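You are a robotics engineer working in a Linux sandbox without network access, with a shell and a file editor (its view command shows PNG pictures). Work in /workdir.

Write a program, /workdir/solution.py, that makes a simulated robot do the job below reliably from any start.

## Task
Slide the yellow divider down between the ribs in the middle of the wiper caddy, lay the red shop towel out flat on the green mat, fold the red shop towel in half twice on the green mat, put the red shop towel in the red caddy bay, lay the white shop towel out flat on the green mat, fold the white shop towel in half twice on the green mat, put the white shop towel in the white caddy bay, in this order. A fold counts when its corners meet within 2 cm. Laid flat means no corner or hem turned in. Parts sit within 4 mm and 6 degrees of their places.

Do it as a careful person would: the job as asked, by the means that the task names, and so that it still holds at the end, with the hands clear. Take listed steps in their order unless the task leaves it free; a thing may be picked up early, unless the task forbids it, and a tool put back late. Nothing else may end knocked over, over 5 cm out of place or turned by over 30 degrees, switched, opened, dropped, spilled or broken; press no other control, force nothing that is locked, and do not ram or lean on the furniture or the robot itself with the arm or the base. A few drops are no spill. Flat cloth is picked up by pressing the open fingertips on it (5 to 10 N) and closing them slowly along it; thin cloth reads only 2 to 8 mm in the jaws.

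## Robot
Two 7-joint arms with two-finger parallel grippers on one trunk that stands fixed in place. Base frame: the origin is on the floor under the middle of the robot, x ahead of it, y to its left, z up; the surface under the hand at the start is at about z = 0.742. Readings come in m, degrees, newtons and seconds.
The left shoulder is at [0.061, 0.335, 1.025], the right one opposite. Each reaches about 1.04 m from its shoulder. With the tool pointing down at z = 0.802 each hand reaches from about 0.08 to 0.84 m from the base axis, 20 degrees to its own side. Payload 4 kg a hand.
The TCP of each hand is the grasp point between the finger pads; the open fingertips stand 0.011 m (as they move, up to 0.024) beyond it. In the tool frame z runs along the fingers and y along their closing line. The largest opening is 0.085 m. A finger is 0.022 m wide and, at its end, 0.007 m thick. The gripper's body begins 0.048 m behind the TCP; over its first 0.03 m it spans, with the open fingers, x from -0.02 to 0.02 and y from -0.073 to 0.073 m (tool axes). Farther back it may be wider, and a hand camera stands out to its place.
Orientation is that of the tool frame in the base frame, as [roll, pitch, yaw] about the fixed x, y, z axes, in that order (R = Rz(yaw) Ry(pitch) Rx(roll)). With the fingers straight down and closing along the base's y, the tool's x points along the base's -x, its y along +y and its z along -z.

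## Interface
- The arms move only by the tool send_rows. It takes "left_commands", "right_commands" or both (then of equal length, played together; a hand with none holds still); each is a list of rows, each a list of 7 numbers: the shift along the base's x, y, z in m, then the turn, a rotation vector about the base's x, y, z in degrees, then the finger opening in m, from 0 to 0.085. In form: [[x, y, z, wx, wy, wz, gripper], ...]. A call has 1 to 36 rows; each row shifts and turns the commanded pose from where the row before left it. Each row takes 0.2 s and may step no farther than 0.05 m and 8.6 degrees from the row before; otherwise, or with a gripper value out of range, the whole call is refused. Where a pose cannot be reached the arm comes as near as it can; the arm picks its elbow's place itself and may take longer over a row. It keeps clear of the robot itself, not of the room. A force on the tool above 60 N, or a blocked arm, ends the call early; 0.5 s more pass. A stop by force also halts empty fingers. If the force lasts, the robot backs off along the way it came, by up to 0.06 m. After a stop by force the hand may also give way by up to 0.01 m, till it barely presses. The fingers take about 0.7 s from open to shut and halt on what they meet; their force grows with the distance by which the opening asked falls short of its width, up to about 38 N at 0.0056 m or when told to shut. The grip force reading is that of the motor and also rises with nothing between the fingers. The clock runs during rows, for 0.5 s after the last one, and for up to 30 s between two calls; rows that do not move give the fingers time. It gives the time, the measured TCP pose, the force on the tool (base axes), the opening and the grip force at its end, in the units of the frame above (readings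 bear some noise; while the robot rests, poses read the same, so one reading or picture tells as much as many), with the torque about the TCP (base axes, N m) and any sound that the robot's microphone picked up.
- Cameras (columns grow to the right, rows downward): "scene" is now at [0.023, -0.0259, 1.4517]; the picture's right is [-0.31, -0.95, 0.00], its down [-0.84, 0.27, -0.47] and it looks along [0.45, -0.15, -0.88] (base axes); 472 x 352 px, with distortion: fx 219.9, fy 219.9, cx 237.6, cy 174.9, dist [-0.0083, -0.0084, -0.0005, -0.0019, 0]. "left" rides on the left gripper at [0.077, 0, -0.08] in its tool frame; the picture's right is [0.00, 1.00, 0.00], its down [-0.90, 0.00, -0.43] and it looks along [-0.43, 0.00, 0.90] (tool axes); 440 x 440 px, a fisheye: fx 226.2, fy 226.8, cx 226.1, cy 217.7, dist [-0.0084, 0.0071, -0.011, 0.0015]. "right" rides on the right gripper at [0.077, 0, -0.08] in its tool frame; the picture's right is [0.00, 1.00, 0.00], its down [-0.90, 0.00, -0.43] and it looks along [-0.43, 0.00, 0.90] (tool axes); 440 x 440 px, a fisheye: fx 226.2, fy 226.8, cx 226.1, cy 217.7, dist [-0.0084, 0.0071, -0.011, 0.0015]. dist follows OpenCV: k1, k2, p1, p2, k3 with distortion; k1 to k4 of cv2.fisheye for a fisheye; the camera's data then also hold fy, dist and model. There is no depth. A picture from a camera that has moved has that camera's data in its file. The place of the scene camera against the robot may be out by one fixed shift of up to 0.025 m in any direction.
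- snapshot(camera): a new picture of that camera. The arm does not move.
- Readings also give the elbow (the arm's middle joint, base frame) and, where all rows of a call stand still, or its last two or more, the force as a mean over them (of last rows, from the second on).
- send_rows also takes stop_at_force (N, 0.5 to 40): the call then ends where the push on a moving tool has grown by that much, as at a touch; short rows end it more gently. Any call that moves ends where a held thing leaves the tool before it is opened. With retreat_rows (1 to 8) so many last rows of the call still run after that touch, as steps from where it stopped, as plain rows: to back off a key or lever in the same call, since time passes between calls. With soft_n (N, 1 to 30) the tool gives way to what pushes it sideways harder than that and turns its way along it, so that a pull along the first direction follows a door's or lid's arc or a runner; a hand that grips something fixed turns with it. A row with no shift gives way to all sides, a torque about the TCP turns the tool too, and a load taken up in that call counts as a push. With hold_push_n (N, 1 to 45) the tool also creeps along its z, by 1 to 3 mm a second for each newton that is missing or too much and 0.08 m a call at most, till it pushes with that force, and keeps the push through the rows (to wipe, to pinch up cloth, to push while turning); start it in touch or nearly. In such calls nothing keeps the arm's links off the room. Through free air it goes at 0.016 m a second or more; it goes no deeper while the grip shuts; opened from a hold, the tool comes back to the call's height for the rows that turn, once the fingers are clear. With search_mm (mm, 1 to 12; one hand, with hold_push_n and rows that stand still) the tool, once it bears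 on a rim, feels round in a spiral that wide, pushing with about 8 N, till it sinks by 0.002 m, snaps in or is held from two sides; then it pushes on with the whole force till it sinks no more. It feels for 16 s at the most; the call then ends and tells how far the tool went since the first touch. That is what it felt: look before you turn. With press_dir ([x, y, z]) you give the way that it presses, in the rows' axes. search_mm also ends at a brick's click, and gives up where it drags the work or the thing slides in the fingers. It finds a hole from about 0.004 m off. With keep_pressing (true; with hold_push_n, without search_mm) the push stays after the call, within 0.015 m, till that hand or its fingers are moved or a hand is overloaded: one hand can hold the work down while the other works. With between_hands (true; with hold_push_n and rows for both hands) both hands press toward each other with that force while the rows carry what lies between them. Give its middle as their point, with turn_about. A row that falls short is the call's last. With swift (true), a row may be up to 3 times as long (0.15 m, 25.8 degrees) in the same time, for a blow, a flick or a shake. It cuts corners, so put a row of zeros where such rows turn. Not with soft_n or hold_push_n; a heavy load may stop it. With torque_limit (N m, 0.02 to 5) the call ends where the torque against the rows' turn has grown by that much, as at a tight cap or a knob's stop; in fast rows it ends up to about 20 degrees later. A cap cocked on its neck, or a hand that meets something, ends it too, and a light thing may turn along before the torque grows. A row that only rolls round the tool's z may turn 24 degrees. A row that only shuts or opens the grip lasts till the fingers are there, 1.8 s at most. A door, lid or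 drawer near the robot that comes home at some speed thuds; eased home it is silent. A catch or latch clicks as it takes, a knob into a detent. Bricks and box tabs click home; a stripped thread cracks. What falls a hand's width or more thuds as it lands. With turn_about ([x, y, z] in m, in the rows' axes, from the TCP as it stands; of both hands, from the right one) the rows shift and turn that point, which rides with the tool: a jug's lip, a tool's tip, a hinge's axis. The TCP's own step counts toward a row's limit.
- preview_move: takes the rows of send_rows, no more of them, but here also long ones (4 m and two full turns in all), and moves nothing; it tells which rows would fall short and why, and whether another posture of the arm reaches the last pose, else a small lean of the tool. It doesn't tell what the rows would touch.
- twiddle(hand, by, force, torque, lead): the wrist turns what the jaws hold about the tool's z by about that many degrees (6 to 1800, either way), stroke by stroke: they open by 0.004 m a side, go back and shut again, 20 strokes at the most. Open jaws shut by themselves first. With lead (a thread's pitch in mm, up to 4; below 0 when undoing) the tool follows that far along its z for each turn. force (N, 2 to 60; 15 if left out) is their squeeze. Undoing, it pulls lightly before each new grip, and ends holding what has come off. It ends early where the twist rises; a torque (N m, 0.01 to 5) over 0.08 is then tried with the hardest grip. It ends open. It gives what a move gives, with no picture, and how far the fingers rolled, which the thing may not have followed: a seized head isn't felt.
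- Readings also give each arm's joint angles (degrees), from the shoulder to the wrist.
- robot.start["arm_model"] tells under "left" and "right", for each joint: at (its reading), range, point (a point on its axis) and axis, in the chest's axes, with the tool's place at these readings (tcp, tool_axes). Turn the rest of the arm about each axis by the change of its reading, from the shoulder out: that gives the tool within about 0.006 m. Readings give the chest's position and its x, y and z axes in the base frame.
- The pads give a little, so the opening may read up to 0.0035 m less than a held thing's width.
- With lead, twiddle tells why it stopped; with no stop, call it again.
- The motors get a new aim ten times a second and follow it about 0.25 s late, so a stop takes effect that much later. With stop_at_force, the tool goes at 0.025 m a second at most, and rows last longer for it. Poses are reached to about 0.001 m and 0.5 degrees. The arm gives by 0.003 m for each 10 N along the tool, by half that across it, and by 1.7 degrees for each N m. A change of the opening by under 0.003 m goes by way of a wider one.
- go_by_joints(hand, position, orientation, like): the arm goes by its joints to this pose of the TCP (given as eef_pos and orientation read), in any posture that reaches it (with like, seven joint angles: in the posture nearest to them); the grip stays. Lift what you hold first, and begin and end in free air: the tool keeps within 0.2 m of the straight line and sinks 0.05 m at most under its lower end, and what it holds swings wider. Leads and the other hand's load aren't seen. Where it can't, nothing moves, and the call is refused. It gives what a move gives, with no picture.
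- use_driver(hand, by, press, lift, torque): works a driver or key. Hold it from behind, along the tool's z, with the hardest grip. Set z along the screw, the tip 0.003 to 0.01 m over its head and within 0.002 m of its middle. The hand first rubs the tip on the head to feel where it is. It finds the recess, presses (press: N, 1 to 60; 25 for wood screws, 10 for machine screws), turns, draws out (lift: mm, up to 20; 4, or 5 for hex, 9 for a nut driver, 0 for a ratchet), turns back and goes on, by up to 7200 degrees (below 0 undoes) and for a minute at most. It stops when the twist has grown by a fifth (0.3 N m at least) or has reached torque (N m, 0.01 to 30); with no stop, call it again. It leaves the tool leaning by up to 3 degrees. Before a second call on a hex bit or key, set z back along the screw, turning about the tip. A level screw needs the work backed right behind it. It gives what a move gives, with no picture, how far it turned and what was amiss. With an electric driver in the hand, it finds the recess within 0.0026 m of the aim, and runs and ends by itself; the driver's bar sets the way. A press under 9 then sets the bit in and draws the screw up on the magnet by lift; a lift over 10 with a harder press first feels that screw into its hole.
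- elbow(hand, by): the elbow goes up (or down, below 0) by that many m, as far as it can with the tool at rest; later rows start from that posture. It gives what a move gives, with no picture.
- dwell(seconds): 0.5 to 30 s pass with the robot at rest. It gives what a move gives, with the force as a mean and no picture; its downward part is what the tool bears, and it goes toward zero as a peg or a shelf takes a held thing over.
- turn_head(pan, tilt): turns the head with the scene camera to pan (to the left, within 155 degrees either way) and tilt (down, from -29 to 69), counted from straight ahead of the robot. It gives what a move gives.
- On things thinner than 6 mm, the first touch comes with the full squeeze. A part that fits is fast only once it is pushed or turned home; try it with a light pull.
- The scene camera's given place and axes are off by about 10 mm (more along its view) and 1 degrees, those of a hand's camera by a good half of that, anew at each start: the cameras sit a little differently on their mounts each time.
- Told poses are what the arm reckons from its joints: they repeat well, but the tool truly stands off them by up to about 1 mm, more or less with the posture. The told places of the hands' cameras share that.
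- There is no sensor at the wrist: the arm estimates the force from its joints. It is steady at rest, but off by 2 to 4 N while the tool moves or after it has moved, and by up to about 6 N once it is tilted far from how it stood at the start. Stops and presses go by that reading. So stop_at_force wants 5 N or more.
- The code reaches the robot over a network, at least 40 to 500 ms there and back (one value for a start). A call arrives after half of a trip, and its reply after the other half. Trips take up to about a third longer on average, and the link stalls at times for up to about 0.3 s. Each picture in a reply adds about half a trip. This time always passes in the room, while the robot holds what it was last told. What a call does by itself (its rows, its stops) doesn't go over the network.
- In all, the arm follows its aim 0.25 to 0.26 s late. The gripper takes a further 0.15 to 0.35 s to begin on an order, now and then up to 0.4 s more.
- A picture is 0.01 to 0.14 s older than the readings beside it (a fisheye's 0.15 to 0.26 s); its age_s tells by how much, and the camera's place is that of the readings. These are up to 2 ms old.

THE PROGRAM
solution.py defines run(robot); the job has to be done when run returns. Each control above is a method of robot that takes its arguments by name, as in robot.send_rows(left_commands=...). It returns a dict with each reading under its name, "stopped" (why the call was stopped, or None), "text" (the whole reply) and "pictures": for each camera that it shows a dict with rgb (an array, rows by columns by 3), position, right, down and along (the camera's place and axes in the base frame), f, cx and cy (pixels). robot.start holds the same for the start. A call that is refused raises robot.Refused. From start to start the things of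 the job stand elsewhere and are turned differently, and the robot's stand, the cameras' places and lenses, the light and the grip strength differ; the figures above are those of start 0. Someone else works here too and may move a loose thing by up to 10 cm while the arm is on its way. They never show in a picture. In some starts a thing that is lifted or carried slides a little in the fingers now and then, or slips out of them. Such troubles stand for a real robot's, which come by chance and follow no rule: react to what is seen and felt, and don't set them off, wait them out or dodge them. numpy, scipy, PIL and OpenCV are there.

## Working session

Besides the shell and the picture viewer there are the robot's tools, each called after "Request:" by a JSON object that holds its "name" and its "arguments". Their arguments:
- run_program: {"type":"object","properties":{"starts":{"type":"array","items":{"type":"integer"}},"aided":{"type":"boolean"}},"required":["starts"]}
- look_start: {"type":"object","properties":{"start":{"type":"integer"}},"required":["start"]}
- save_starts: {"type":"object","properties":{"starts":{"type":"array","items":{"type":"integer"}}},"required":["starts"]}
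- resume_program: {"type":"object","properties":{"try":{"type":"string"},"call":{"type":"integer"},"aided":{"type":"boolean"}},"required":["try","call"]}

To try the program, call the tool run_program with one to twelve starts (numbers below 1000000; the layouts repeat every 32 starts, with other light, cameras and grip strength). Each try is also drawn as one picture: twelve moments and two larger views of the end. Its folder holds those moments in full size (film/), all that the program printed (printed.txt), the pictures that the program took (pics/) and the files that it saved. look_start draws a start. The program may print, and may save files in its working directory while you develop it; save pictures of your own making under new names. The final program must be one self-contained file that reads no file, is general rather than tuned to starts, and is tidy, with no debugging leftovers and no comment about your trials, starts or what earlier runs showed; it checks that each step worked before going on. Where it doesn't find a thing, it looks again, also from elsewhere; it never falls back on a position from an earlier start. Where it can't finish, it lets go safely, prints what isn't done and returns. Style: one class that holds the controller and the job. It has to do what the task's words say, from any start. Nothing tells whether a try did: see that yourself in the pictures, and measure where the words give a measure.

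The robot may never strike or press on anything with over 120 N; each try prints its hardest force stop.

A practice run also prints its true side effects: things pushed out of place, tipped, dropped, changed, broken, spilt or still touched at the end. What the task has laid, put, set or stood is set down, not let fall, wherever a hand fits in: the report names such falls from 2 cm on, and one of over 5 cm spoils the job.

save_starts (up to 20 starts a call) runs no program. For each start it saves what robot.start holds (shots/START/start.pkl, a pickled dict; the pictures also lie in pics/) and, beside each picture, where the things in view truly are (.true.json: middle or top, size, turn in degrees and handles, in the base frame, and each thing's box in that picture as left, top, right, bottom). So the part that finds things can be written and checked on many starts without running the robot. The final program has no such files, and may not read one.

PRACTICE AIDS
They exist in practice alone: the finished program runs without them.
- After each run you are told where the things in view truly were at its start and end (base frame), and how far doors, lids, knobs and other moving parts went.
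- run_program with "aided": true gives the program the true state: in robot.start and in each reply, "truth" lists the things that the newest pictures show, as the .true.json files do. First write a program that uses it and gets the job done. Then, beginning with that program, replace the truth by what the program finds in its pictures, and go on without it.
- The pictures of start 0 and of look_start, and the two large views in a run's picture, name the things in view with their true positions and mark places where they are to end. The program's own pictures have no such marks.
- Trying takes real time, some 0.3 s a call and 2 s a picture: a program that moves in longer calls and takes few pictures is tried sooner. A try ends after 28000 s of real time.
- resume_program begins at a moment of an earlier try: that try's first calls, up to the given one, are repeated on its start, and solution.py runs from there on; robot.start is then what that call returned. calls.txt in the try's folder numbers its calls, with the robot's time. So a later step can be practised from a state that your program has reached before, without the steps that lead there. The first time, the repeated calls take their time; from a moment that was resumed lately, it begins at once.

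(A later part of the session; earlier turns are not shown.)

```bash
cd /workdir; cat src/50*.py
```

```text
    # ------------------------------------------------------------------ seeing the towels

    def towel_in(self, view, colour):
        """The outline of the towel that lies on the table or the mat, or None."""
        cell = 0.002
        rgb, seen, places = self.top_view(view, self.on_mat(0.1, 0.15), 0.55, MAT_Z + 0.002, cell)
        bare = (self.mask_of(rgb, "table") | self.mask_of(rgb, "green")) & seen
        room = np.zeros(seen.shape, np.uint8)
        for patch in self.patches(cv2.erode(bare.astype(np.uint8), np.ones((3, 3))))[:1]:
            cv2.fillConvexPoly(room, cv2.convexHull(cv2.findNonZero(patch.astype(np.uint8))), 1)
        room = seen & (room > 0)
        if self.caddy is not None:
            away = self.unit(self.nearest_turn(self.caddy[2] + 90, self.bearing(self.caddy[:2] - self.mat[:2]), 180))
            room &= self.outside_box(places - 0.15 * away, self.caddy, CADDY_SIZE + 0.3) > 0.006
        cloth = (self.mask_of(rgb, colour) & room).astype(np.uint8)
        cloth = cv2.morphologyEx(cloth, cv2.MORPH_CLOSE, np.ones((3, 3)))
        cloth = cv2.morphologyEx(cloth, cv2.MORPH_OPEN, np.ones((2, 2)), anchor=(0, 0))
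        for patch in self.patches(cloth, 0.008 / cell ** 2):
            rim = (cv2.dilate(patch.astype(np.uint8), np.ones((9, 9))) > 0) & ~patch
            if bare[rim].mean() > 0.5 and cloth[patch].mean() > 0.75 and patch.sum() * cell ** 2 < 0.11:
                return self.outline_of(view, patch, places)
        return None

    def outline_of(self, view, patch, places):
        """The border of a patch of the top view, each point moved onto the edge in the picture."""
        contour = cv2.findContours(patch.astype(np.uint8), cv2.RETR_EXTERNAL, cv2.CHAIN_APPROX_NONE)[0][0]
        points = places[contour[:, 0, 1], contour[:, 0, 0]]
        along = np.roll(points, -3, axis=0) - np.roll(points, 3, axis=0)
        across = along[:, ::-1] * [1.0, -1.0] / (np.linalg.norm(along, axis=1, keepdims=True) + 1e-9)
        offsets = np.linspace(-0.007, 0.007, 29)
        probes = points[:, None] + offsets[:, None] * across[:, None]
        rgb, _ = self.sample(view, np.dstack([probes, np.full(probes.shape[:2], MAT_Z + 0.002)]))
        near, far = rgb[:, :3].mean(axis=1), rgb[:, -3:].mean(axis=1)
        share = np.einsum("ijk,ik->ij", rgb - near[:, None], far - near) / (np.sum((far - near) ** 2, axis=1) + 1e-6)[:, None]
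        shifts = [np.interp(0.5, np.maximum.accumulate(row), offsets) for row in share]
        return gaussian_filter1d(points + np.clip(shifts, -0.004, 0.004)[:, None] * across, 0.7, axis=0, mode="wrap")

    def locate_towel(self, colour, place=None):
        """The towel's outline, seen from above."""
        def finder(view):
            return self.towel_in(view, colour)

        if place is None:
            place = self.search(finder, colour + " towel", self.survey[::-1]).mean(axis=0)
        return self.look_down_on(place, 0.38, finder, colour + " towel")[1]

    @staticmethod
    def area_of(outline):
        return cv2.contourArea(np.float32(outline * 1000)) * 1e-6

    @staticmethod
    def depth_in(outline, point):
        """How far a point lies inside an outline."""
        return cv2.pointPolygonTest(np.float32(outline * 1000), (1000 * float(point[0]), 1000 * float(point[1])), True) / 1000

    def corners_of(self, outline):
        """The largest quadrilateral in the outline's hull: far left, near left, near right, far right."""
        hull = outline[cv2.convexHull(np.float32(outline * 1000), returnPoints=False)[:, 0]]
        spans = hull[None] - hull[:, None]
        areas = spans[:, :, None, 0] * spans[:, None, :, 1] - spans[:, :, None, 1] * spans[:, None, :, 0]
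        first, third = np.unravel_index(np.argmax(np.ptp(areas, axis=2)), areas.shape[:2])
        corners = hull[[first, np.argmin(areas[first, third]), third, np.argmax(areas[first, third])]]
        return max((np.roll(corners, -k, axis=0) for k in range(4)),
                   key=lambda c: (c[0] + c[1] - c[2] - c[3])[1] + (c[0] + c[3] - c[1] - c[2])[0])

    @staticmethod
    def sides_of(corners):
        return np.linalg.norm(corners - np.roll(corners, -1, axis=0), axis=1)

    def overhang(self, outline):
        """How far an outline stands out over the mat's edge."""
        return self.outside_box(outline, self.mat, MAT_SIZE).max()

    def tip_angles(self, outline):
        """The angle of the outline at each of its four corners; one that is turned in is blunt."""
        ahead, behind = np.roll(outline, 7, axis=0) - outline, np.roll(outline, -7, axis=0) - outline
        cosines = np.sum(ahead * behind, axis=1) / np.linalg.norm(ahead, axis=1) / np.linalg.norm(behind, axis=1)
        return np.degrees(np.arccos([cosines[np.linalg.norm(outline - corner, axis=1) < 0.008].max()
                                     for corner in self.corners_of(outline)]))

    def unevenness(self, outline):
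        """How far the outline is from the whole square on the mat; up to 1 the towel lies flat."""
        return max((TOWEL_SIDE - self.sides_of(self.corners_of(outline)).min()) / 0.015,
                   (TOWEL_SIDE - np.sqrt(self.area_of(outline))) / 0.0095,
                   (self.tip_angles(outline).max() - 90) / 28, 1.2 + self.overhang(outline) / 0.01)
```

```bash
cd /workdir; cat src/60*.py
```

```text
    # ------------------------------------------------------------------ pinching cloth

    def bite(self, outline, corner, outward, inward, tail):
        """Where the jaws' middle goes at a corner, with up to `tail` of cloth beyond the outer
        finger. The jaws close along `outward`, and `inward` leads from the corner along that hem."""
        offsets = np.arange(0.05, -0.15, -0.002)
        for aside in np.arange(0.009, 0.06, 0.003):
            on = np.array([self.depth_in(outline, corner + aside * inward + k * outward) > 0 for k in offsets])
            hem = int(np.argmax(on))
            spare = 0.002 * np.argmin(np.r_[on[hem:], False]) - PINCH_GAP - 0.006
            if spare >= 0.005:
                return corner + (aside + 0.004) * inward + (offsets[hem] - min(tail, spare) - PINCH_GAP / 2) * outward
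        return corner + 0.025 * (inward - outward)

    @staticmethod
    def fingertip(gap):
        """How far the fingertips stand beyond the TCP at this opening."""
        return FINGERTIP - 0.013 * (gap / OPEN) ** 2.5

    def tip_of(self, pose):
        return pose[:3] + self.rotation(pose).apply([0.0, 0.0, self.fingertip(pose[6])])

    def touching(self, hand, at, yaws, gap=PINCH_GAP, liked=0.0, tilt=(0.0, 0.0)):
        """The pose that sets both fingertips down at `at`. To reach it the hand may lean, but only
        about the jaws' closing line, since both fingers have to bear on the cloth."""
        poses = []
        for lean, yaw in itertools.product(sorted(range(-24, 46, 3), key=lambda lean: abs(lean - liked)), yaws):
            pose = np.r_[at, MAT_Z + 0.003, yaw, lean * self.unit(yaw) + tilt, gap]
            pose[:3] -= self.rotation(pose).apply([0.0, 0.0, self.fingertip(gap)])
            edge = np.clip(lean / 10, -1, 1) * FINGER_WIDTH / 2 * np.cos(np.radians(lean))
            pose[:3] += np.r_[-0.6 * edge * self.unit(yaw), FINGER_WIDTH / 2 * abs(np.sin(np.radians(lean)))]
            poses.append(pose)
        return min(poses, key=lambda pose: max(self.overreach(hand, pose), 0.003))

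    def still_there(self, hand, colour, outline):
        """Whether the hand's camera sees the towel where its outline was."""
        rgb, seen, places = self.top_view(self.shoot(hand), self.aim[hand], 0.09, MAT_Z + 0.006, 0.004)
        depth = np.apply_along_axis(lambda point: self.depth_in(outline, point), 2, places)
        bare = (self.mask_of(rgb, "table") | self.mask_of(rgb, "green"))[seen & (depth > 0.008)]
        cloth = self.mask_of(rgb, colour)[seen & (depth < -0.015) & (depth > -0.03)]
        return bare.sum() <= 0.1 * bare.size and cloth.sum() <= 0.35 * cloth.size

    def pinch(self, colour, outline, grasps, push=8.0, drift=(0.0, 0.0)):
        """Presses the open fingertips of one or both hands on the cloth and draws them together."""
        goals = {hand: self.altered(grasps[hand], by=[0.0, 0.0, 0.06]) if hand in grasps else self.parking(hand)
                 for hand in HANDS}
        self.fly(settle=1, **goals)
        if not self.still_there(next(iter(grasps)), colour, outline):
            raise RuntimeError(f"the {colour} towel was not where it had been seen")
        self.move({**{hand: self.altered(pose, by=[0.0, 0.0, 0.012]) for hand, pose in grasps.items()}, "step": 0.02},
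                  {**grasps, "step": 0.006})
        self.squeeze(grasps, push, drift)
        if min(map(self.gap, grasps)) < 0.001:
            raise RuntimeError(f"a pinch on the {colour} towel caught nothing")

    def squeeze(self, grasps, push, drift):
        """Shuts the jaws slowly while they press on the cloth, then eases off and grips firmly."""
        width = max(pose[6] for pose in grasps.values())
        for settle in (4, 1, 1):
            gap = max(map(self.gap, grasps))
            shift = np.asarray(drift) * gap / width
            legs = [{**self.raised(grasps, 0.0, gap), "rows": settle}]
            legs.append({**{hand: self.altered(self.aim[hand], by=shift, gap=0.0) for hand in grasps},
                         "rows": max(int(gap / SQUEEZE_STEP), 1), "ramp": True})
            if self.attempt(*legs, hold_push_n=push) or max(map(self.gap, grasps)) < 0.012:
                break
        eased = {hand: self.altered(self.aim[hand], z=self.measured(hand)[2] + 0.001, gap=0.0) for hand in grasps}
        self.let_go({**eased, "rows": 2})
        for _ in range(2):
            weak = [hand for hand in grasps if self.now[hand + "_grasp_force"] < 13]
            if weak:
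                self.attempt({hand: self.altered(eased[hand], gap=self.gap(hand) + 0.0032) for hand in weak},
                             {**{hand: eased[hand] for hand in weak}, "rows": 3})
        for hand in grasps:
            self.aim[hand][6] = 0.0

    def raised(self, hands, height, gap=None):
        return {hand: self.altered(self.aim[hand], by=[0.0, 0.0, height], gap=gap) for hand in hands}

    def carry(self, *legs):
        """Moves with cloth in the jaws, and checks that it is still there."""
        hands = [hand for hand in HANDS if any(hand in leg for leg in legs)]
        if not self.attempt(*legs) or min(map(self.gap, hands)) < 0.0008:
            raise RuntimeError(self.now["stopped"] or "the cloth could not be carried there")

    def let_go(self, *legs, **options):
        """Plays legs in which the jaws give up the cloth, also past a stop for that very reason."""
        for leg in legs:
            if not self.attempt(leg, **options) and "left the tool" in (self.now["stopped"] or ""):
                self.attempt(leg, **options)

    # ------------------------------------------------------------------ spreading with one hand

    def towel_place(self):
        """Where on the mat a flat towel is best in reach of both hands."""
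        return self.on_mat(np.clip((0.533 - self.mat[0]) / 3, -0.015, 0.015), np.clip(-self.mat[1] / 5, 0.0, 0.028))

    def tip_grasp(self, hand, outline, tip, outward, inward):
        outward = self.unit(self.bearing(outward))
        across = self.unit(self.nearest_turn(self.bearing(outward) + 90, self.bearing(inward), 180))
        yaws = [self.nearest_turn(self.bearing(outward) + 90, turn * SIDE[hand], 180) for turn in (80, 160)]
        return self.touching(hand, self.bite(outline, tip, outward, across, 0.006), yaws)

    def drag(self, colour, outline):
        """Draws the towel onto the mat by its leading corner, which pulls the hems there straight."""
        middle = outline.mean(axis=0)
        hand = "left" if middle[1] > self.mat[1] - 0.03 else "right"
        lead = -SIDE[hand] * self.unit(self.mat[2] + 90)
        way = 1 if (middle - self.mat[:2]) @ self.unit(self.mat[2]) < 0.08 else -1
        ahead = way * self.unit(self.mat[2])
        corner = max(self.corners_of(outline), key=lambda point: point @ (ahead + lead))
        outward = self.unit(self.bearing(corner - middle)) + 0.7 * lead
        self.pinch(colour, outline, {hand: self.tip_grasp(hand, outline, corner, outward, -ahead)})
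        self.carry({**self.raised([hand], 0.05), "step": 0.025})
        end = self.towel_place() + (0.09 - 0.015 * way) * ahead + 0.115 * lead
        entry = end - 0.235 * lead + np.clip((self.aim[hand][:2] - end) @ ahead, -0.2, 0.0) * ahead
        self.trail(hand, entry, 0.09, end)

    def shake_out(self, colour, outline, shunned):
        """Lifts the bunched towel by a tip till it hangs free, and trails it over the mat."""
        middle, choices = outline.mean(axis=0), []
        for hand, tip in itertools.product(HANDS, self.corners_of(outline)):
            grasp = self.tip_grasp(hand, outline, tip, tip - middle, self.mat[:2] - tip)
            score = np.linalg.norm(tip - middle) + (tip - middle) @ [-0.1, 0.1] + 0.02 * SIDE[hand]
            score -= 20 * self.overreach(hand, grasp) + max(self.overhang(tip[None]), 0.0)
            score -= 0.1 * sum(np.linalg.norm(tip - place) < 0.03 for place in shunned)
            choices.append((score, hand, grasp, tip))
        _, hand, grasp, tip = max(choices, key=lambda choice: choice[0])
        shunned.append(tip)
        self.pinch(colour, outline, {hand: grasp})
        self.carry({**self.raised([hand], 0.15), "step": 0.03})
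        self.hang_and_trail(hand)

    def hang_and_trail(self, hand):
        start, end = (0.26, -0.16) if hand == "left" else (-0.18, 0.21)
        left = self.unit(self.mat[2] + 90)
        self.trail(hand, self.towel_place() + start * left, 0.39, self.towel_place() + end * left)

    def trail(self, hand, entry, height, end):
        """Takes what the hand holds from over `entry` down to `end`, and lets it go there."""
        path = [[*entry, TOUCH_Z + height], [*(0.77 * end + 0.23 * entry), TOUCH_Z + 0.05], [*end, TOUCH_Z + 0.006]]
        self.attempt(*({hand: self.reach(hand, point, self.aim[hand][3], 0.0), "step": 0.035} for point in path))
        if self.aim[hand][2] > TOUCH_Z + 0.03:
            self.attempt({hand: self.reach(hand, path[-1], self.aim[hand][3], 0.0), "step": 0.035})
        self.let_go({**self.raised([hand], 0.0, PINCH_GAP), "rows": 3})

    # ------------------------------------------------------------------ spreading with both hands

    @staticmethod
    def splay(spacing):
        """How far both hands lean apart at this spacing, so that their cameras stay clear."""
        return np.clip((0.235 - spacing) / 0.0034, 0.0, 24.0)

    def pair_places(self, ahead, spacing):
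        middle = self.towel_place() + ahead * self.unit(self.mat[2])
        return {hand: middle + SIDE[hand] * spacing / 2 * self.unit(self.mat[2] + 90) for hand in HANDS}

    def pair_at(self, ahead, height, spacing, tilt=0.0):
        """Both hands side by side, `ahead` of the middle of the towel's place and this high over it."""
        yaws = {hand: self.mat[2] + 90 * SIDE[hand] for hand in HANDS}
        return {hand: self.reach(hand, [*at, TOUCH_Z + height], yaws[hand], 0.0,
                                 self.splay(spacing) * self.unit(yaws[hand]) + tilt * self.unit(self.mat[2]))
                for hand, at in self.pair_places(ahead, spacing).items()}

    def spacing_of(self, poses):
        """The distance between the fingertips of both hands in these poses."""
        return np.linalg.norm((self.tip_of(poses["left"]) - self.tip_of(poses["right"]))[:2])

    def hem_grasps(self, outline, ends, way):
        """The pinches at the left and right ends of a far hem (way 1) or a near one (way -1)."""
        along = self.bearing(ends[0] - ends[1])
        places = [self.bite(outline, end, way * self.unit(along - 90), -SIDE[hand] * self.unit(along), TAIL)
                  for hand, end in zip(HANDS, ends)]
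        splay = self.splay(np.linalg.norm(places[0] - places[1]))
        return {hand: self.touching(hand, at, [along - 90 + 90 * SIDE[hand]], liked=splay)
                for hand, at in zip(HANDS, places)}

    def choose_hem(self, outline, liked, shunned):
        """The way, the grasps and the middle of the edge that both hands can best take, or None."""
        choices = []
        for pair in itertools.combinations(self.corners_of(outline), 2):
            ends = np.array(sorted(pair, key=lambda point: -point[1]))
            along, length = self.bearing(ends[0] - ends[1]), np.linalg.norm(ends[0] - ends[1])
            if abs(along - 90) > 55 or length < 0.19 or self.overhang(ends) > 0.06:
                continue
            beyond = (outline - ends[0]) @ self.unit(along - 90)
            way = 1 if beyond.max() < -beyond.min() else -1
            grasps = self.hem_grasps(outline, ends, way)
            tried = sum(np.linalg.norm(ends.mean(axis=0) - place) < 0.03 for place in shunned)
            if tried < 2 and self.spacing_of(grasps) > 0.16 and max(self.overreach(hand, grasps[hand]) for hand in HANDS) < 0.004:
                cost = abs(along - 90) / 45 + (way != liked) + abs(length - TOWEL_SIDE) / 0.05 + 0.5 * tried
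                choices.append((cost + (way * beyond).max() / 0.05, way, grasps, ends.mean(axis=0)))
        return min(choices, key=lambda choice: choice[0])[1:] if choices else None

    def hang_and_lay(self, colour, outline, way, grasps):
        """Lifts the towel by two corners till it hangs free, draws it taut and lays it down."""
        spacing = self.spacing_of(grasps) - 0.012
        widest = TOWEL_SIDE - 0.023 if self.area_of(outline) > 0.8 * TOWEL_SIDE ** 2 else 0.36
        self.pinch(colour, outline, grasps)
        self.carry({**self.raised(HANDS, 0.03), "step": 0.015},
                   self.pair_at(0.0, 0.2, spacing), self.pair_at(-0.19 * way, 0.29, spacing), {"rows": 2})
        if spacing < widest:
            self.attempt({**self.pair_at(-0.19 * way, 0.29, widest), "step": 0.003}, stop_at_force=7)
        spacing = self.spacing_of(self.aim) - 0.005
        tilt, retreat = LANDING
        self.carry({**self.pair_at(-0.19 * way, 0.26, spacing), "step": 0.02},
                   {**self.pair_at(0.02 * way, 0.055, spacing, -tilt * way), "step": 0.03},
                   {**self.pair_at((0.087 - TAIL + retreat) * way, TAIL + 0.004, spacing, -tilt * way), "step": 0.015},
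                   {"rows": 1}, {**self.pair_at((0.087 - TAIL) * way, 0.003, spacing, -tilt * way), "step": 0.008})
        self.stroke_out(way, spacing)

    def stroke_out(self, way, spacing):
        """Presses the pinched hem on the mat and draws its pleat flat between the parting fingers."""
        def pressing(ahead, gap, wider=0.0):
            return {hand: self.touching(hand, at, [self.mat[2] + 90 * SIDE[hand]], gap, self.splay(spacing))
                    for hand, at in self.pair_places((ahead - TAIL) * way, spacing + wider).items()}

        self.carry(pressing(0.087, 0.0))
        self.attempt({**pressing(0.087, 0.0), "rows": 4}, {**pressing(0.125, 0.04, 0.003), "rows": 7, "ramp": True},
                     {**pressing(0.142, 0.068, 0.005), "rows": 6, "ramp": True}, {"rows": 2}, hold_push_n=7)
        self.let_go({**self.raised(HANDS, 0.03, 0.068), "step": 0.015})

    def pull_apart(self, ends, length):
        """Presses a fingertip on each end of a diagonal and draws it out to this length."""
        along = self.unit(self.bearing(ends[0] - ends[1]))
        stroke = (length - np.linalg.norm(ends[0] - ends[1])) / 2

        def tips(out, height=0.0):
            return {hand: self.reach(hand, [*(end + SIDE[hand] * (out - 0.033) * along), TOUCH_Z + height], 90 * SIDE[hand], 0.0)
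                    for hand, end in zip(HANDS, ends)}

        self.fly(**tips(0.0, 0.025))
        self.move({**tips(0.0), "step": 0.01})
        self.attempt({**tips(0.0), "rows": 4}, {**tips(stroke + 0.003), "step": 0.003}, {"rows": 1},
                     hold_push_n=8, press_dir=[0.0, 0.0, -1.0])
        self.move({**tips(stroke, -0.002)}, {**tips(stroke, 0.03), "step": 0.01})

    def give_up_cloth(self):
        """Lays down on the mat whatever cloth the hands hold, and opens them."""
        holding = [hand for hand in HANDS if self.aim[hand][6] == 0.0 and self.gap(hand) > 0.0008]
        raised = [hand for hand in holding if self.aim[hand][2] > TOUCH_Z + 0.05]
        if len(raised) == 1:
            hand, other = raised[0], OTHER[raised[0]]
            self.attempt({other: self.altered(self.aim[other], z=max(self.aim[other][2], TRAVEL_Z), gap=OPEN)})
            self.attempt({other: self.parking(other)})
            self.hang_and_trail(hand)
        elif raised:
            self.attempt({**self.pair_at(0.08, 0.01, self.spacing_of(self.aim)), "step": 0.03})
        self.let_go({**{hand: self.altered(self.aim[hand], gap=max(self.aim[hand][6], PINCH_GAP))
                        for hand in HANDS}, "rows": 3})

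    def spread(self, colour, place=None, way=1):
        """Lays the towel out flat on the mat and gives its outline."""
        shunned, best, idle = [], 0.0, 0
        for turn in range(24):
            outline = self.locate_towel(colour, place)
            if self.unevenness(outline) < 1.0 + 0.05 * max(turn - 8, 0):
                return outline
            openness = self.area_of(outline) / TOWEL_SIDE ** 2
            idle = 0 if openness > min(best + 0.03, 0.75) else idle + 1
            best = max(best, openness)
            hem = self.choose_hem(outline, way, shunned) if idle < 4 else None
            try:
                if hem is not None:
                    shunned.append(hem[2])
                    self.hang_and_lay(colour, outline, *hem[:2])
                elif self.overhang(outline.mean(axis=0)[None]) > 0.0:
                    self.drag(colour, outline)
                else:
                    best = 0.0
                    self.shake_out(colour, outline, shunned)
                place, way, shunned = self.towel_place(), 1 if hem is None else -hem[0], []
            except RuntimeError as trouble:
                print(f"Spreading the {colour} towel again: {trouble}")
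                self.give_up_cloth()
                place = outline.mean(axis=0)
        raise RuntimeError(f"the {colour} towel could not be laid flat")
```

```bash
cd /workdir; cat src/70*.py; cat dev/devbase.py dev/which.py dev/phase.py dev/state.py
```

```text
    # ------------------------------------------------------------------ folding

    def lift_by_line(self, colour, outline, ends, insets, turn, gap, push):
        """Pinches the towel at both ends of a line across it; gives the hands' spacing. `turn` is
        90 with the hands' cameras between them, and 270 with the cameras outside."""
        along = self.bearing(ends[0] - ends[1])
        grasps = {}
        for hand, end, inset in zip(HANDS, ends, insets):
            at = end + (self.depth_in(outline, end) - inset) * SIDE[hand] * self.unit(along)
            grasps[hand] = self.touching(hand, at, [along - 90 + turn * SIDE[hand]], gap)
        self.pinch(colour, outline, grasps, push)
        self.carry({**self.raised(HANDS, 0.08), "step": 0.02})
        return self.spacing_of(grasps)

    def lay_folded(self, middle, along, turn, spacing, gap):
        """Lays down the two halves that hang from the hands, with the fold toward the robot."""
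        heading, drop = self.unit(along + 90), (TOWEL_SIDE - gap) / 2
        fold = middle + (TOWEL_SIDE / 4 - gap / 2) * heading

        def poses(ahead, height, tilt, opening=0.0):
            return {hand: self.reach(hand, [*(fold + ahead * heading + SIDE[hand] * spacing / 2 * self.unit(along)),
                                            TOUCH_Z + height], along - 90 + turn * SIDE[hand], opening, tilt * heading)
                    for hand in HANDS}

        self.carry({**poses(-drop - 0.022, drop + 0.03, 0), "step": 0.025}, {"rows": 3})
        self.phase('hanging')
        self.carry({**poses(-drop - 0.012, drop + 0.002, 0), "step": 0.02},
                   {**poses(-drop / 2, drop / 2 + 0.01, 15), "step": 0.015},
                   {**poses(-0.015, 0.025, 30), "step": 0.015}, {**poses(0.0, 0.006, 30), "step": 0.01})
        self.phase('laid')
        self.let_go({**poses(0.0, 0.009, 30, 0.021), "rows": 3, "ramp": True},
                    {**poses(0.028, 0.042, 30, 0.021), "step": 0.01})

    def fold_once(self, colour, outline):
        """Halves the flat towel, and lays the strip askew so that both hands can take its middle."""
        far_left, near_left, near_right, far_right = self.corners_of(outline)
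        ends = (far_left + near_left) / 2, (far_right + near_right) / 2
        spacing = self.lift_by_line(colour, outline, ends, (0.014, 0.014), 90, PINCH_GAP, FOLD_PUSH)
        self.lay_folded(self.strip_place(), self.mat[2] + STRIP_BEARING, 90, spacing + 0.007, PINCH_GAP)

    def strip_place(self):
        return self.on_mat(np.clip((0.533 - self.mat[0]) / 4, -0.012, 0.012), np.clip(-0.06 - self.mat[1], -0.04, 0.04))

    def quarter_place(self):
        return self.on_mat(np.clip(0.61 - self.mat[0], -0.07, 0.07), np.clip(0.03 - self.mat[1], 0.0, 0.085))

    def fold_again(self, colour, outline):
        """Halves the strip, and lays it askew with the new fold toward the caddy."""
        corners = self.corners_of(outline)
        sides = self.sides_of(corners)
        middles = ((corners + np.roll(corners, -1, axis=0)) / 2)[int(sides[1::2].sum() > sides[::2].sum())::2]
        ends = sorted(middles, key=lambda point: -point[1])
        spacing = self.lift_by_line(colour, outline, ends, STACK_INSETS, 270, STACK_GAP, STACK_PUSH)
        self.lay_folded(self.quarter_place(), self.mat[2] + QUARTER_BEARING, 270, spacing + STACK_STRETCH, STACK_GAP)

    # ------------------------------------------------------------------ stowing

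    def bay(self, colour):
        return self.caddy[:2] + BAY_OFFSET * (1 if colour == "red" else -1) * self.unit(self.caddy[2])

    def stow(self, colour, outline):
        """Takes the folded towel by its last fold and draws it over the caddy's rim into its bay."""
        middle, size, turn = self.box_of(outline, self.mat[2] + QUARTER_BEARING - 270)
        outward = self.unit(turn)
        edge = middle + size[0] / 2 * outward
        at = edge + (self.depth_in(outline, edge) + 0.008 - PINCH_GAP / 2) * outward
        grasp = self.touching("right", at, [turn + 90], tilt=3.0 * outward)
        self.pinch(colour, outline, {"right": grasp}, 12.0, -(PINCH_GAP / 2 - 0.003) * outward)
        heading = self.nearest_turn(self.caddy[2], -90.0, 90)

        def pose(at, way, height, tilt, gap=0.0):
            return {"right": self.reach("right", [*at, TOUCH_Z + height], way + 90, gap, tilt * self.unit(way))}

        def over_bay(ahead, *rest):
            return pose(self.bay(colour) + ahead * self.unit(heading), heading, *rest)

        start = self.tip_of(self.aim["right"])[:2] + 0.02 * outward
        legs = [{**pose(start, turn, 0.012, 30), "step": 0.01}]
        for point in np.linspace(start, self.bay(colour) - 0.175 * self.unit(heading), 9)[1:]:
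            turn = self.nearest_turn(self.bearing(point - middle), turn)
            middle = point - 0.08 * self.unit(turn)
            legs.append({**pose(point, turn, 0.012, 30), "step": 0.015})
        self.carry(*legs)
        self.phase('lined')
        self.carry({**over_bay(-0.15, 0.055, 30), "step": 0.015},
                   {**over_bay(-0.08, 0.055, 30), "step": 0.015}, {**over_bay(0.0, 0.045, 30), "step": 0.015},
                   {**over_bay(0.048, 0.02, 15), "step": 0.01}, {**over_bay(0.053, 0.008, 15), "step": 0.01})
        self.phase('laid')
        self.let_go({**over_bay(0.053, 0.01, 15, 0.022), "rows": 3, "ramp": True},
                    {**over_bay(0.07, 0.06, 15, 0.022), "step": 0.01})


import time, traceback, pickle
np.set_printoptions(precision=4, suppress=True, linewidth=220)


class Spy:
    """Counts and logs the robot's calls."""
    def __init__(s, robot, log):
        s._r = robot; s._log = log; s.n = 0; s.start = robot.start; s.Refused = robot.Refused; s.truth = {}; s.t = 0
        s.see(robot.start)
    def see(s, r):
        for t in r.get('truth', []) or []:
            s.truth[t['name']] = t
    def __getattr__(s, name):
        f = getattr(s._r, name)
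        def call(**kw):
            r = f(**kw); s.n += 1; s.see(r); s.t = r.get('t', s.t)
            if name != 'snapshot' and 't' in r:
                import inspect
                who = [x.function for x in inspect.stack(0)[1:7] if x.function not in ('attempt', 'move', 'call')][:2]
                out = f"[{s.n}] t={r['t']} {'<'.join(who)}"
                for h in HANDS:
                    if h + '_commands' in kw or kw.get('hand') == h:
                        out += f" | {h[0]}{len(kw.get(h + '_commands', []))} {r[h+'_eef_pos']} F={r[h+'_wrist_force']} gap={r[h+'_finger_gap']*1000:.1f} g={r[h+'_grasp_force']} j7={r[h+'_joint angles'][6]:.0f}"
                extra = [l for l in r['text'].split('\n') if not l.startswith(('t:', 'left_', 'right_', 'chest', 'head', 'left joints allow', 'right joints allow', 'stops so far'))]
                s._log(out, *(['!!'] + extra if extra else []))
            return r
        return call


class Dev(TowelJob):
    def __init__(s, robot):
        s.logf = open('log.txt', 'w')
        spy = Spy(robot, s.log)
        if 'left_eef_pos' not in robot.start:
            spy.start = spy.dwell(seconds=0.5)
        super().__init__(spy)
        s.shots = 0
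    def log(s, *a):
        print(*a, file=s.logf, flush=True)
    def resume(s):
        for h in HANDS:
            g = 0.0 if s.now[h + '_grasp_force'] > 6 else min(OPEN, s.gap(h))
            s.aim[h] = s.measured(h, SIDE[h] * (145 - s.now[h + '_joint angles'][6]), g)
    def shoot(s, camera):
        v = super().shoot(camera)
        s.keep(v)
        return v
    def keep(s, v):
        import inspect
        who = inspect.stack(0)[2].function
        d = {k: x for k, x in v.items() if k not in ('image', 'free')}
        d.update(truth=dict(s.robot.truth), mount=dict(s.mount_error), mat=s.mat, caddy=s.caddy, gaps={h: s.gap(h) for h in HANDS}, aim={h: s.aim[h].copy() for h in HANDS}, now={k: x for k, x in s.now.items() if k not in ('pictures', 'truth', 'text')}, who=who)
        pickle.dump(d, open(f'v{s.robot.n:04d}_{v["camera"]}_{who}.pkl', 'wb'))
        s.log(f'[{s.robot.n}] shoot', v['camera'], who)
    def locate_towel(s, colour, place=None):
        o = super().locate_towel(colour, place); s.tw(colour, 'seen'); return o
    def T(s, name):
        return s.robot.truth.get(name)
    def tw(s, name, tag=''):
        t = s.T(name + ' shop towel')
        if t:
            s.log('   TRUTH', tag, name, t['own_corners'], 'open', t['lies_open'], 'top', t['top_z'])
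            return np.array(t['own_corners'])


def trace(*names):
    for name in names:
        def make(name):
            base = getattr(TowelJob, name)
            def wrapped(s, *a, **k):
                r = base(s, *a, **k)
                def short(x):
                    if isinstance(x, Rotation): return str(np.round(x.as_euler('xyz', degrees=True), 2))
                    if isinstance(x, (tuple, list)): return '(' + ', '.join(short(y) for y in x) + ')'
                    if isinstance(x, dict): return '{..}'
                    if isinstance(x, np.ndarray) and x.size > 24: return f'<{x.shape}>'
                    if isinstance(x, float): return f'{x:.4f}'
                    return str(x).replace('\n', '')
                s.log(f'   >> {name}{short(a)} = {short(r)}')
                return r
            return wrapped
        setattr(Dev, name, make(name))
STARTS = {0: [0.4483, 0.1056, 1.0644], 1: [0.4152, 0.1977, 1.0816], 2: [0.4117, 0.2041, 1.0783], 3: [0.4648, 0.2818, 1.075], 4: [0.4865, 0.2421, 1.0557], 5: [0.5036, 0.203, 0.9941], 6: [0.4649, 0.2811, 1.0601], 7: [0.4351, 0.15, 1.0672], 8: [0.5326, 0.1048, 1.007], 9: [0.505, 0.2755, 1.0309], 10: [0.507, 0.1956, 1.0284], 11: [0.4424, 0.1254, 1.0382], 12: [0.4249, 0.1749, 1.0634], 13: [0.4826, 0.2495, 1.0455], 14: [0.5162, 0.3409, 0.9929], 15: [0.5327, 0.1052, 1.0098], 16: [0.4899, 0.2349, 1.0527], 17: [0.422, 0.1827, 1.0804], 18: [0.5272, 0.1305, 0.9813], 19: [0.4273, 0.169, 1.0799], 20: [0.4764, 0.2627, 1.0024], 21: [0.5089, 0.1896, 0.9987], 22: [0.4901, 0.2345, 1.0525], 23: [0.3744, 0.0352, 1.012], 24: [0.5093, 0.1885, 1.0417], 25: [0.5026, 0.2041, 1.0075], 26: [0.4301, 0.1629, 1.0677], 27: [0.4487, 0.1005, 1.0349], 28: [0.5146, 0.1744, 1.0076], 29: [0.4425, 0.1242, 1.0508], 30: [0.4855, 0.2443, 1.05],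 31: [0.469, 0.2756, 1.0458]}
def which(robot):
    p = np.array(robot.start['left_eef_pos'])
    return min(STARTS, key=lambda k: np.linalg.norm(p - STARTS[k]))

def corners_log(j, colour, tag):
    t = j.T(colour + ' shop towel'); c = np.array(t['own_corners']) * 1000
    d = sorted(np.linalg.norm(a - b) for a, b in itertools.combinations(c, 2))
    j.log('   PHASE', tag, colour, 'd', np.round(d), 'rel', ' '.join(str((p - np.r_[c[:, :2].mean(axis=0), 742]).round().astype(int)) for p in c), 'top', t['top_z'], 'open', t['lies_open'])
    return d
def geo(j, colour, tag):
    t = j.T(colour + ' shop towel'); a = 1000 * np.array(t['own_corners'])
    j.log('   GEO', tag, 'sides', np.linalg.norm(a - np.roll(a, -1, 0), axis=1).round(), 'diag', np.round([np.linalg.norm(a[0] - a[2]), np.linalg.norm(a[1] - a[3])]), 'mid', a.mean(axis=0).round(), 'z', (a[:, 2] - 742).round(), 'top', t['top_z'], 'open', t['lies_open'])
PHASES = 'right'
def _phase(j, tag):
    if PHASES == 'scene': j.robot.snapshot(camera='scene')
    elif PHASES: j.shoot(PHASES)
    if PHASES: corners_log(j, j.colour, tag)
Dev.phase = _phase


STATES = []
STATES.append((2, [0.5673, -0.0988, 1.0392, 0.4507, 0.5497, 1.0135], [0.58312, -0.04028, 0.15707], [0.62111, -0.37607, 0.18594], [0.00574, 0.00064, 0.00237, 0.00024, 0.00272, -0.0008], [0.00211, 0.00282, 0.00653, 0.00998, -0.00151, 0.00939]))
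def resumed(robot):
    j = Dev(robot); j.resume()
    here = np.array(list(j.now['right_eef_pos']) + list(j.now['left_eef_pos']))
    k, _, mat, caddy, l, r = min(STATES, key=lambda s: np.linalg.norm(here - s[1]))
    j.mat, j.caddy, j.mount_error = np.array(mat), np.array(caddy), {'left': np.array(l), 'right': np.array(r)}
    return j, k
```

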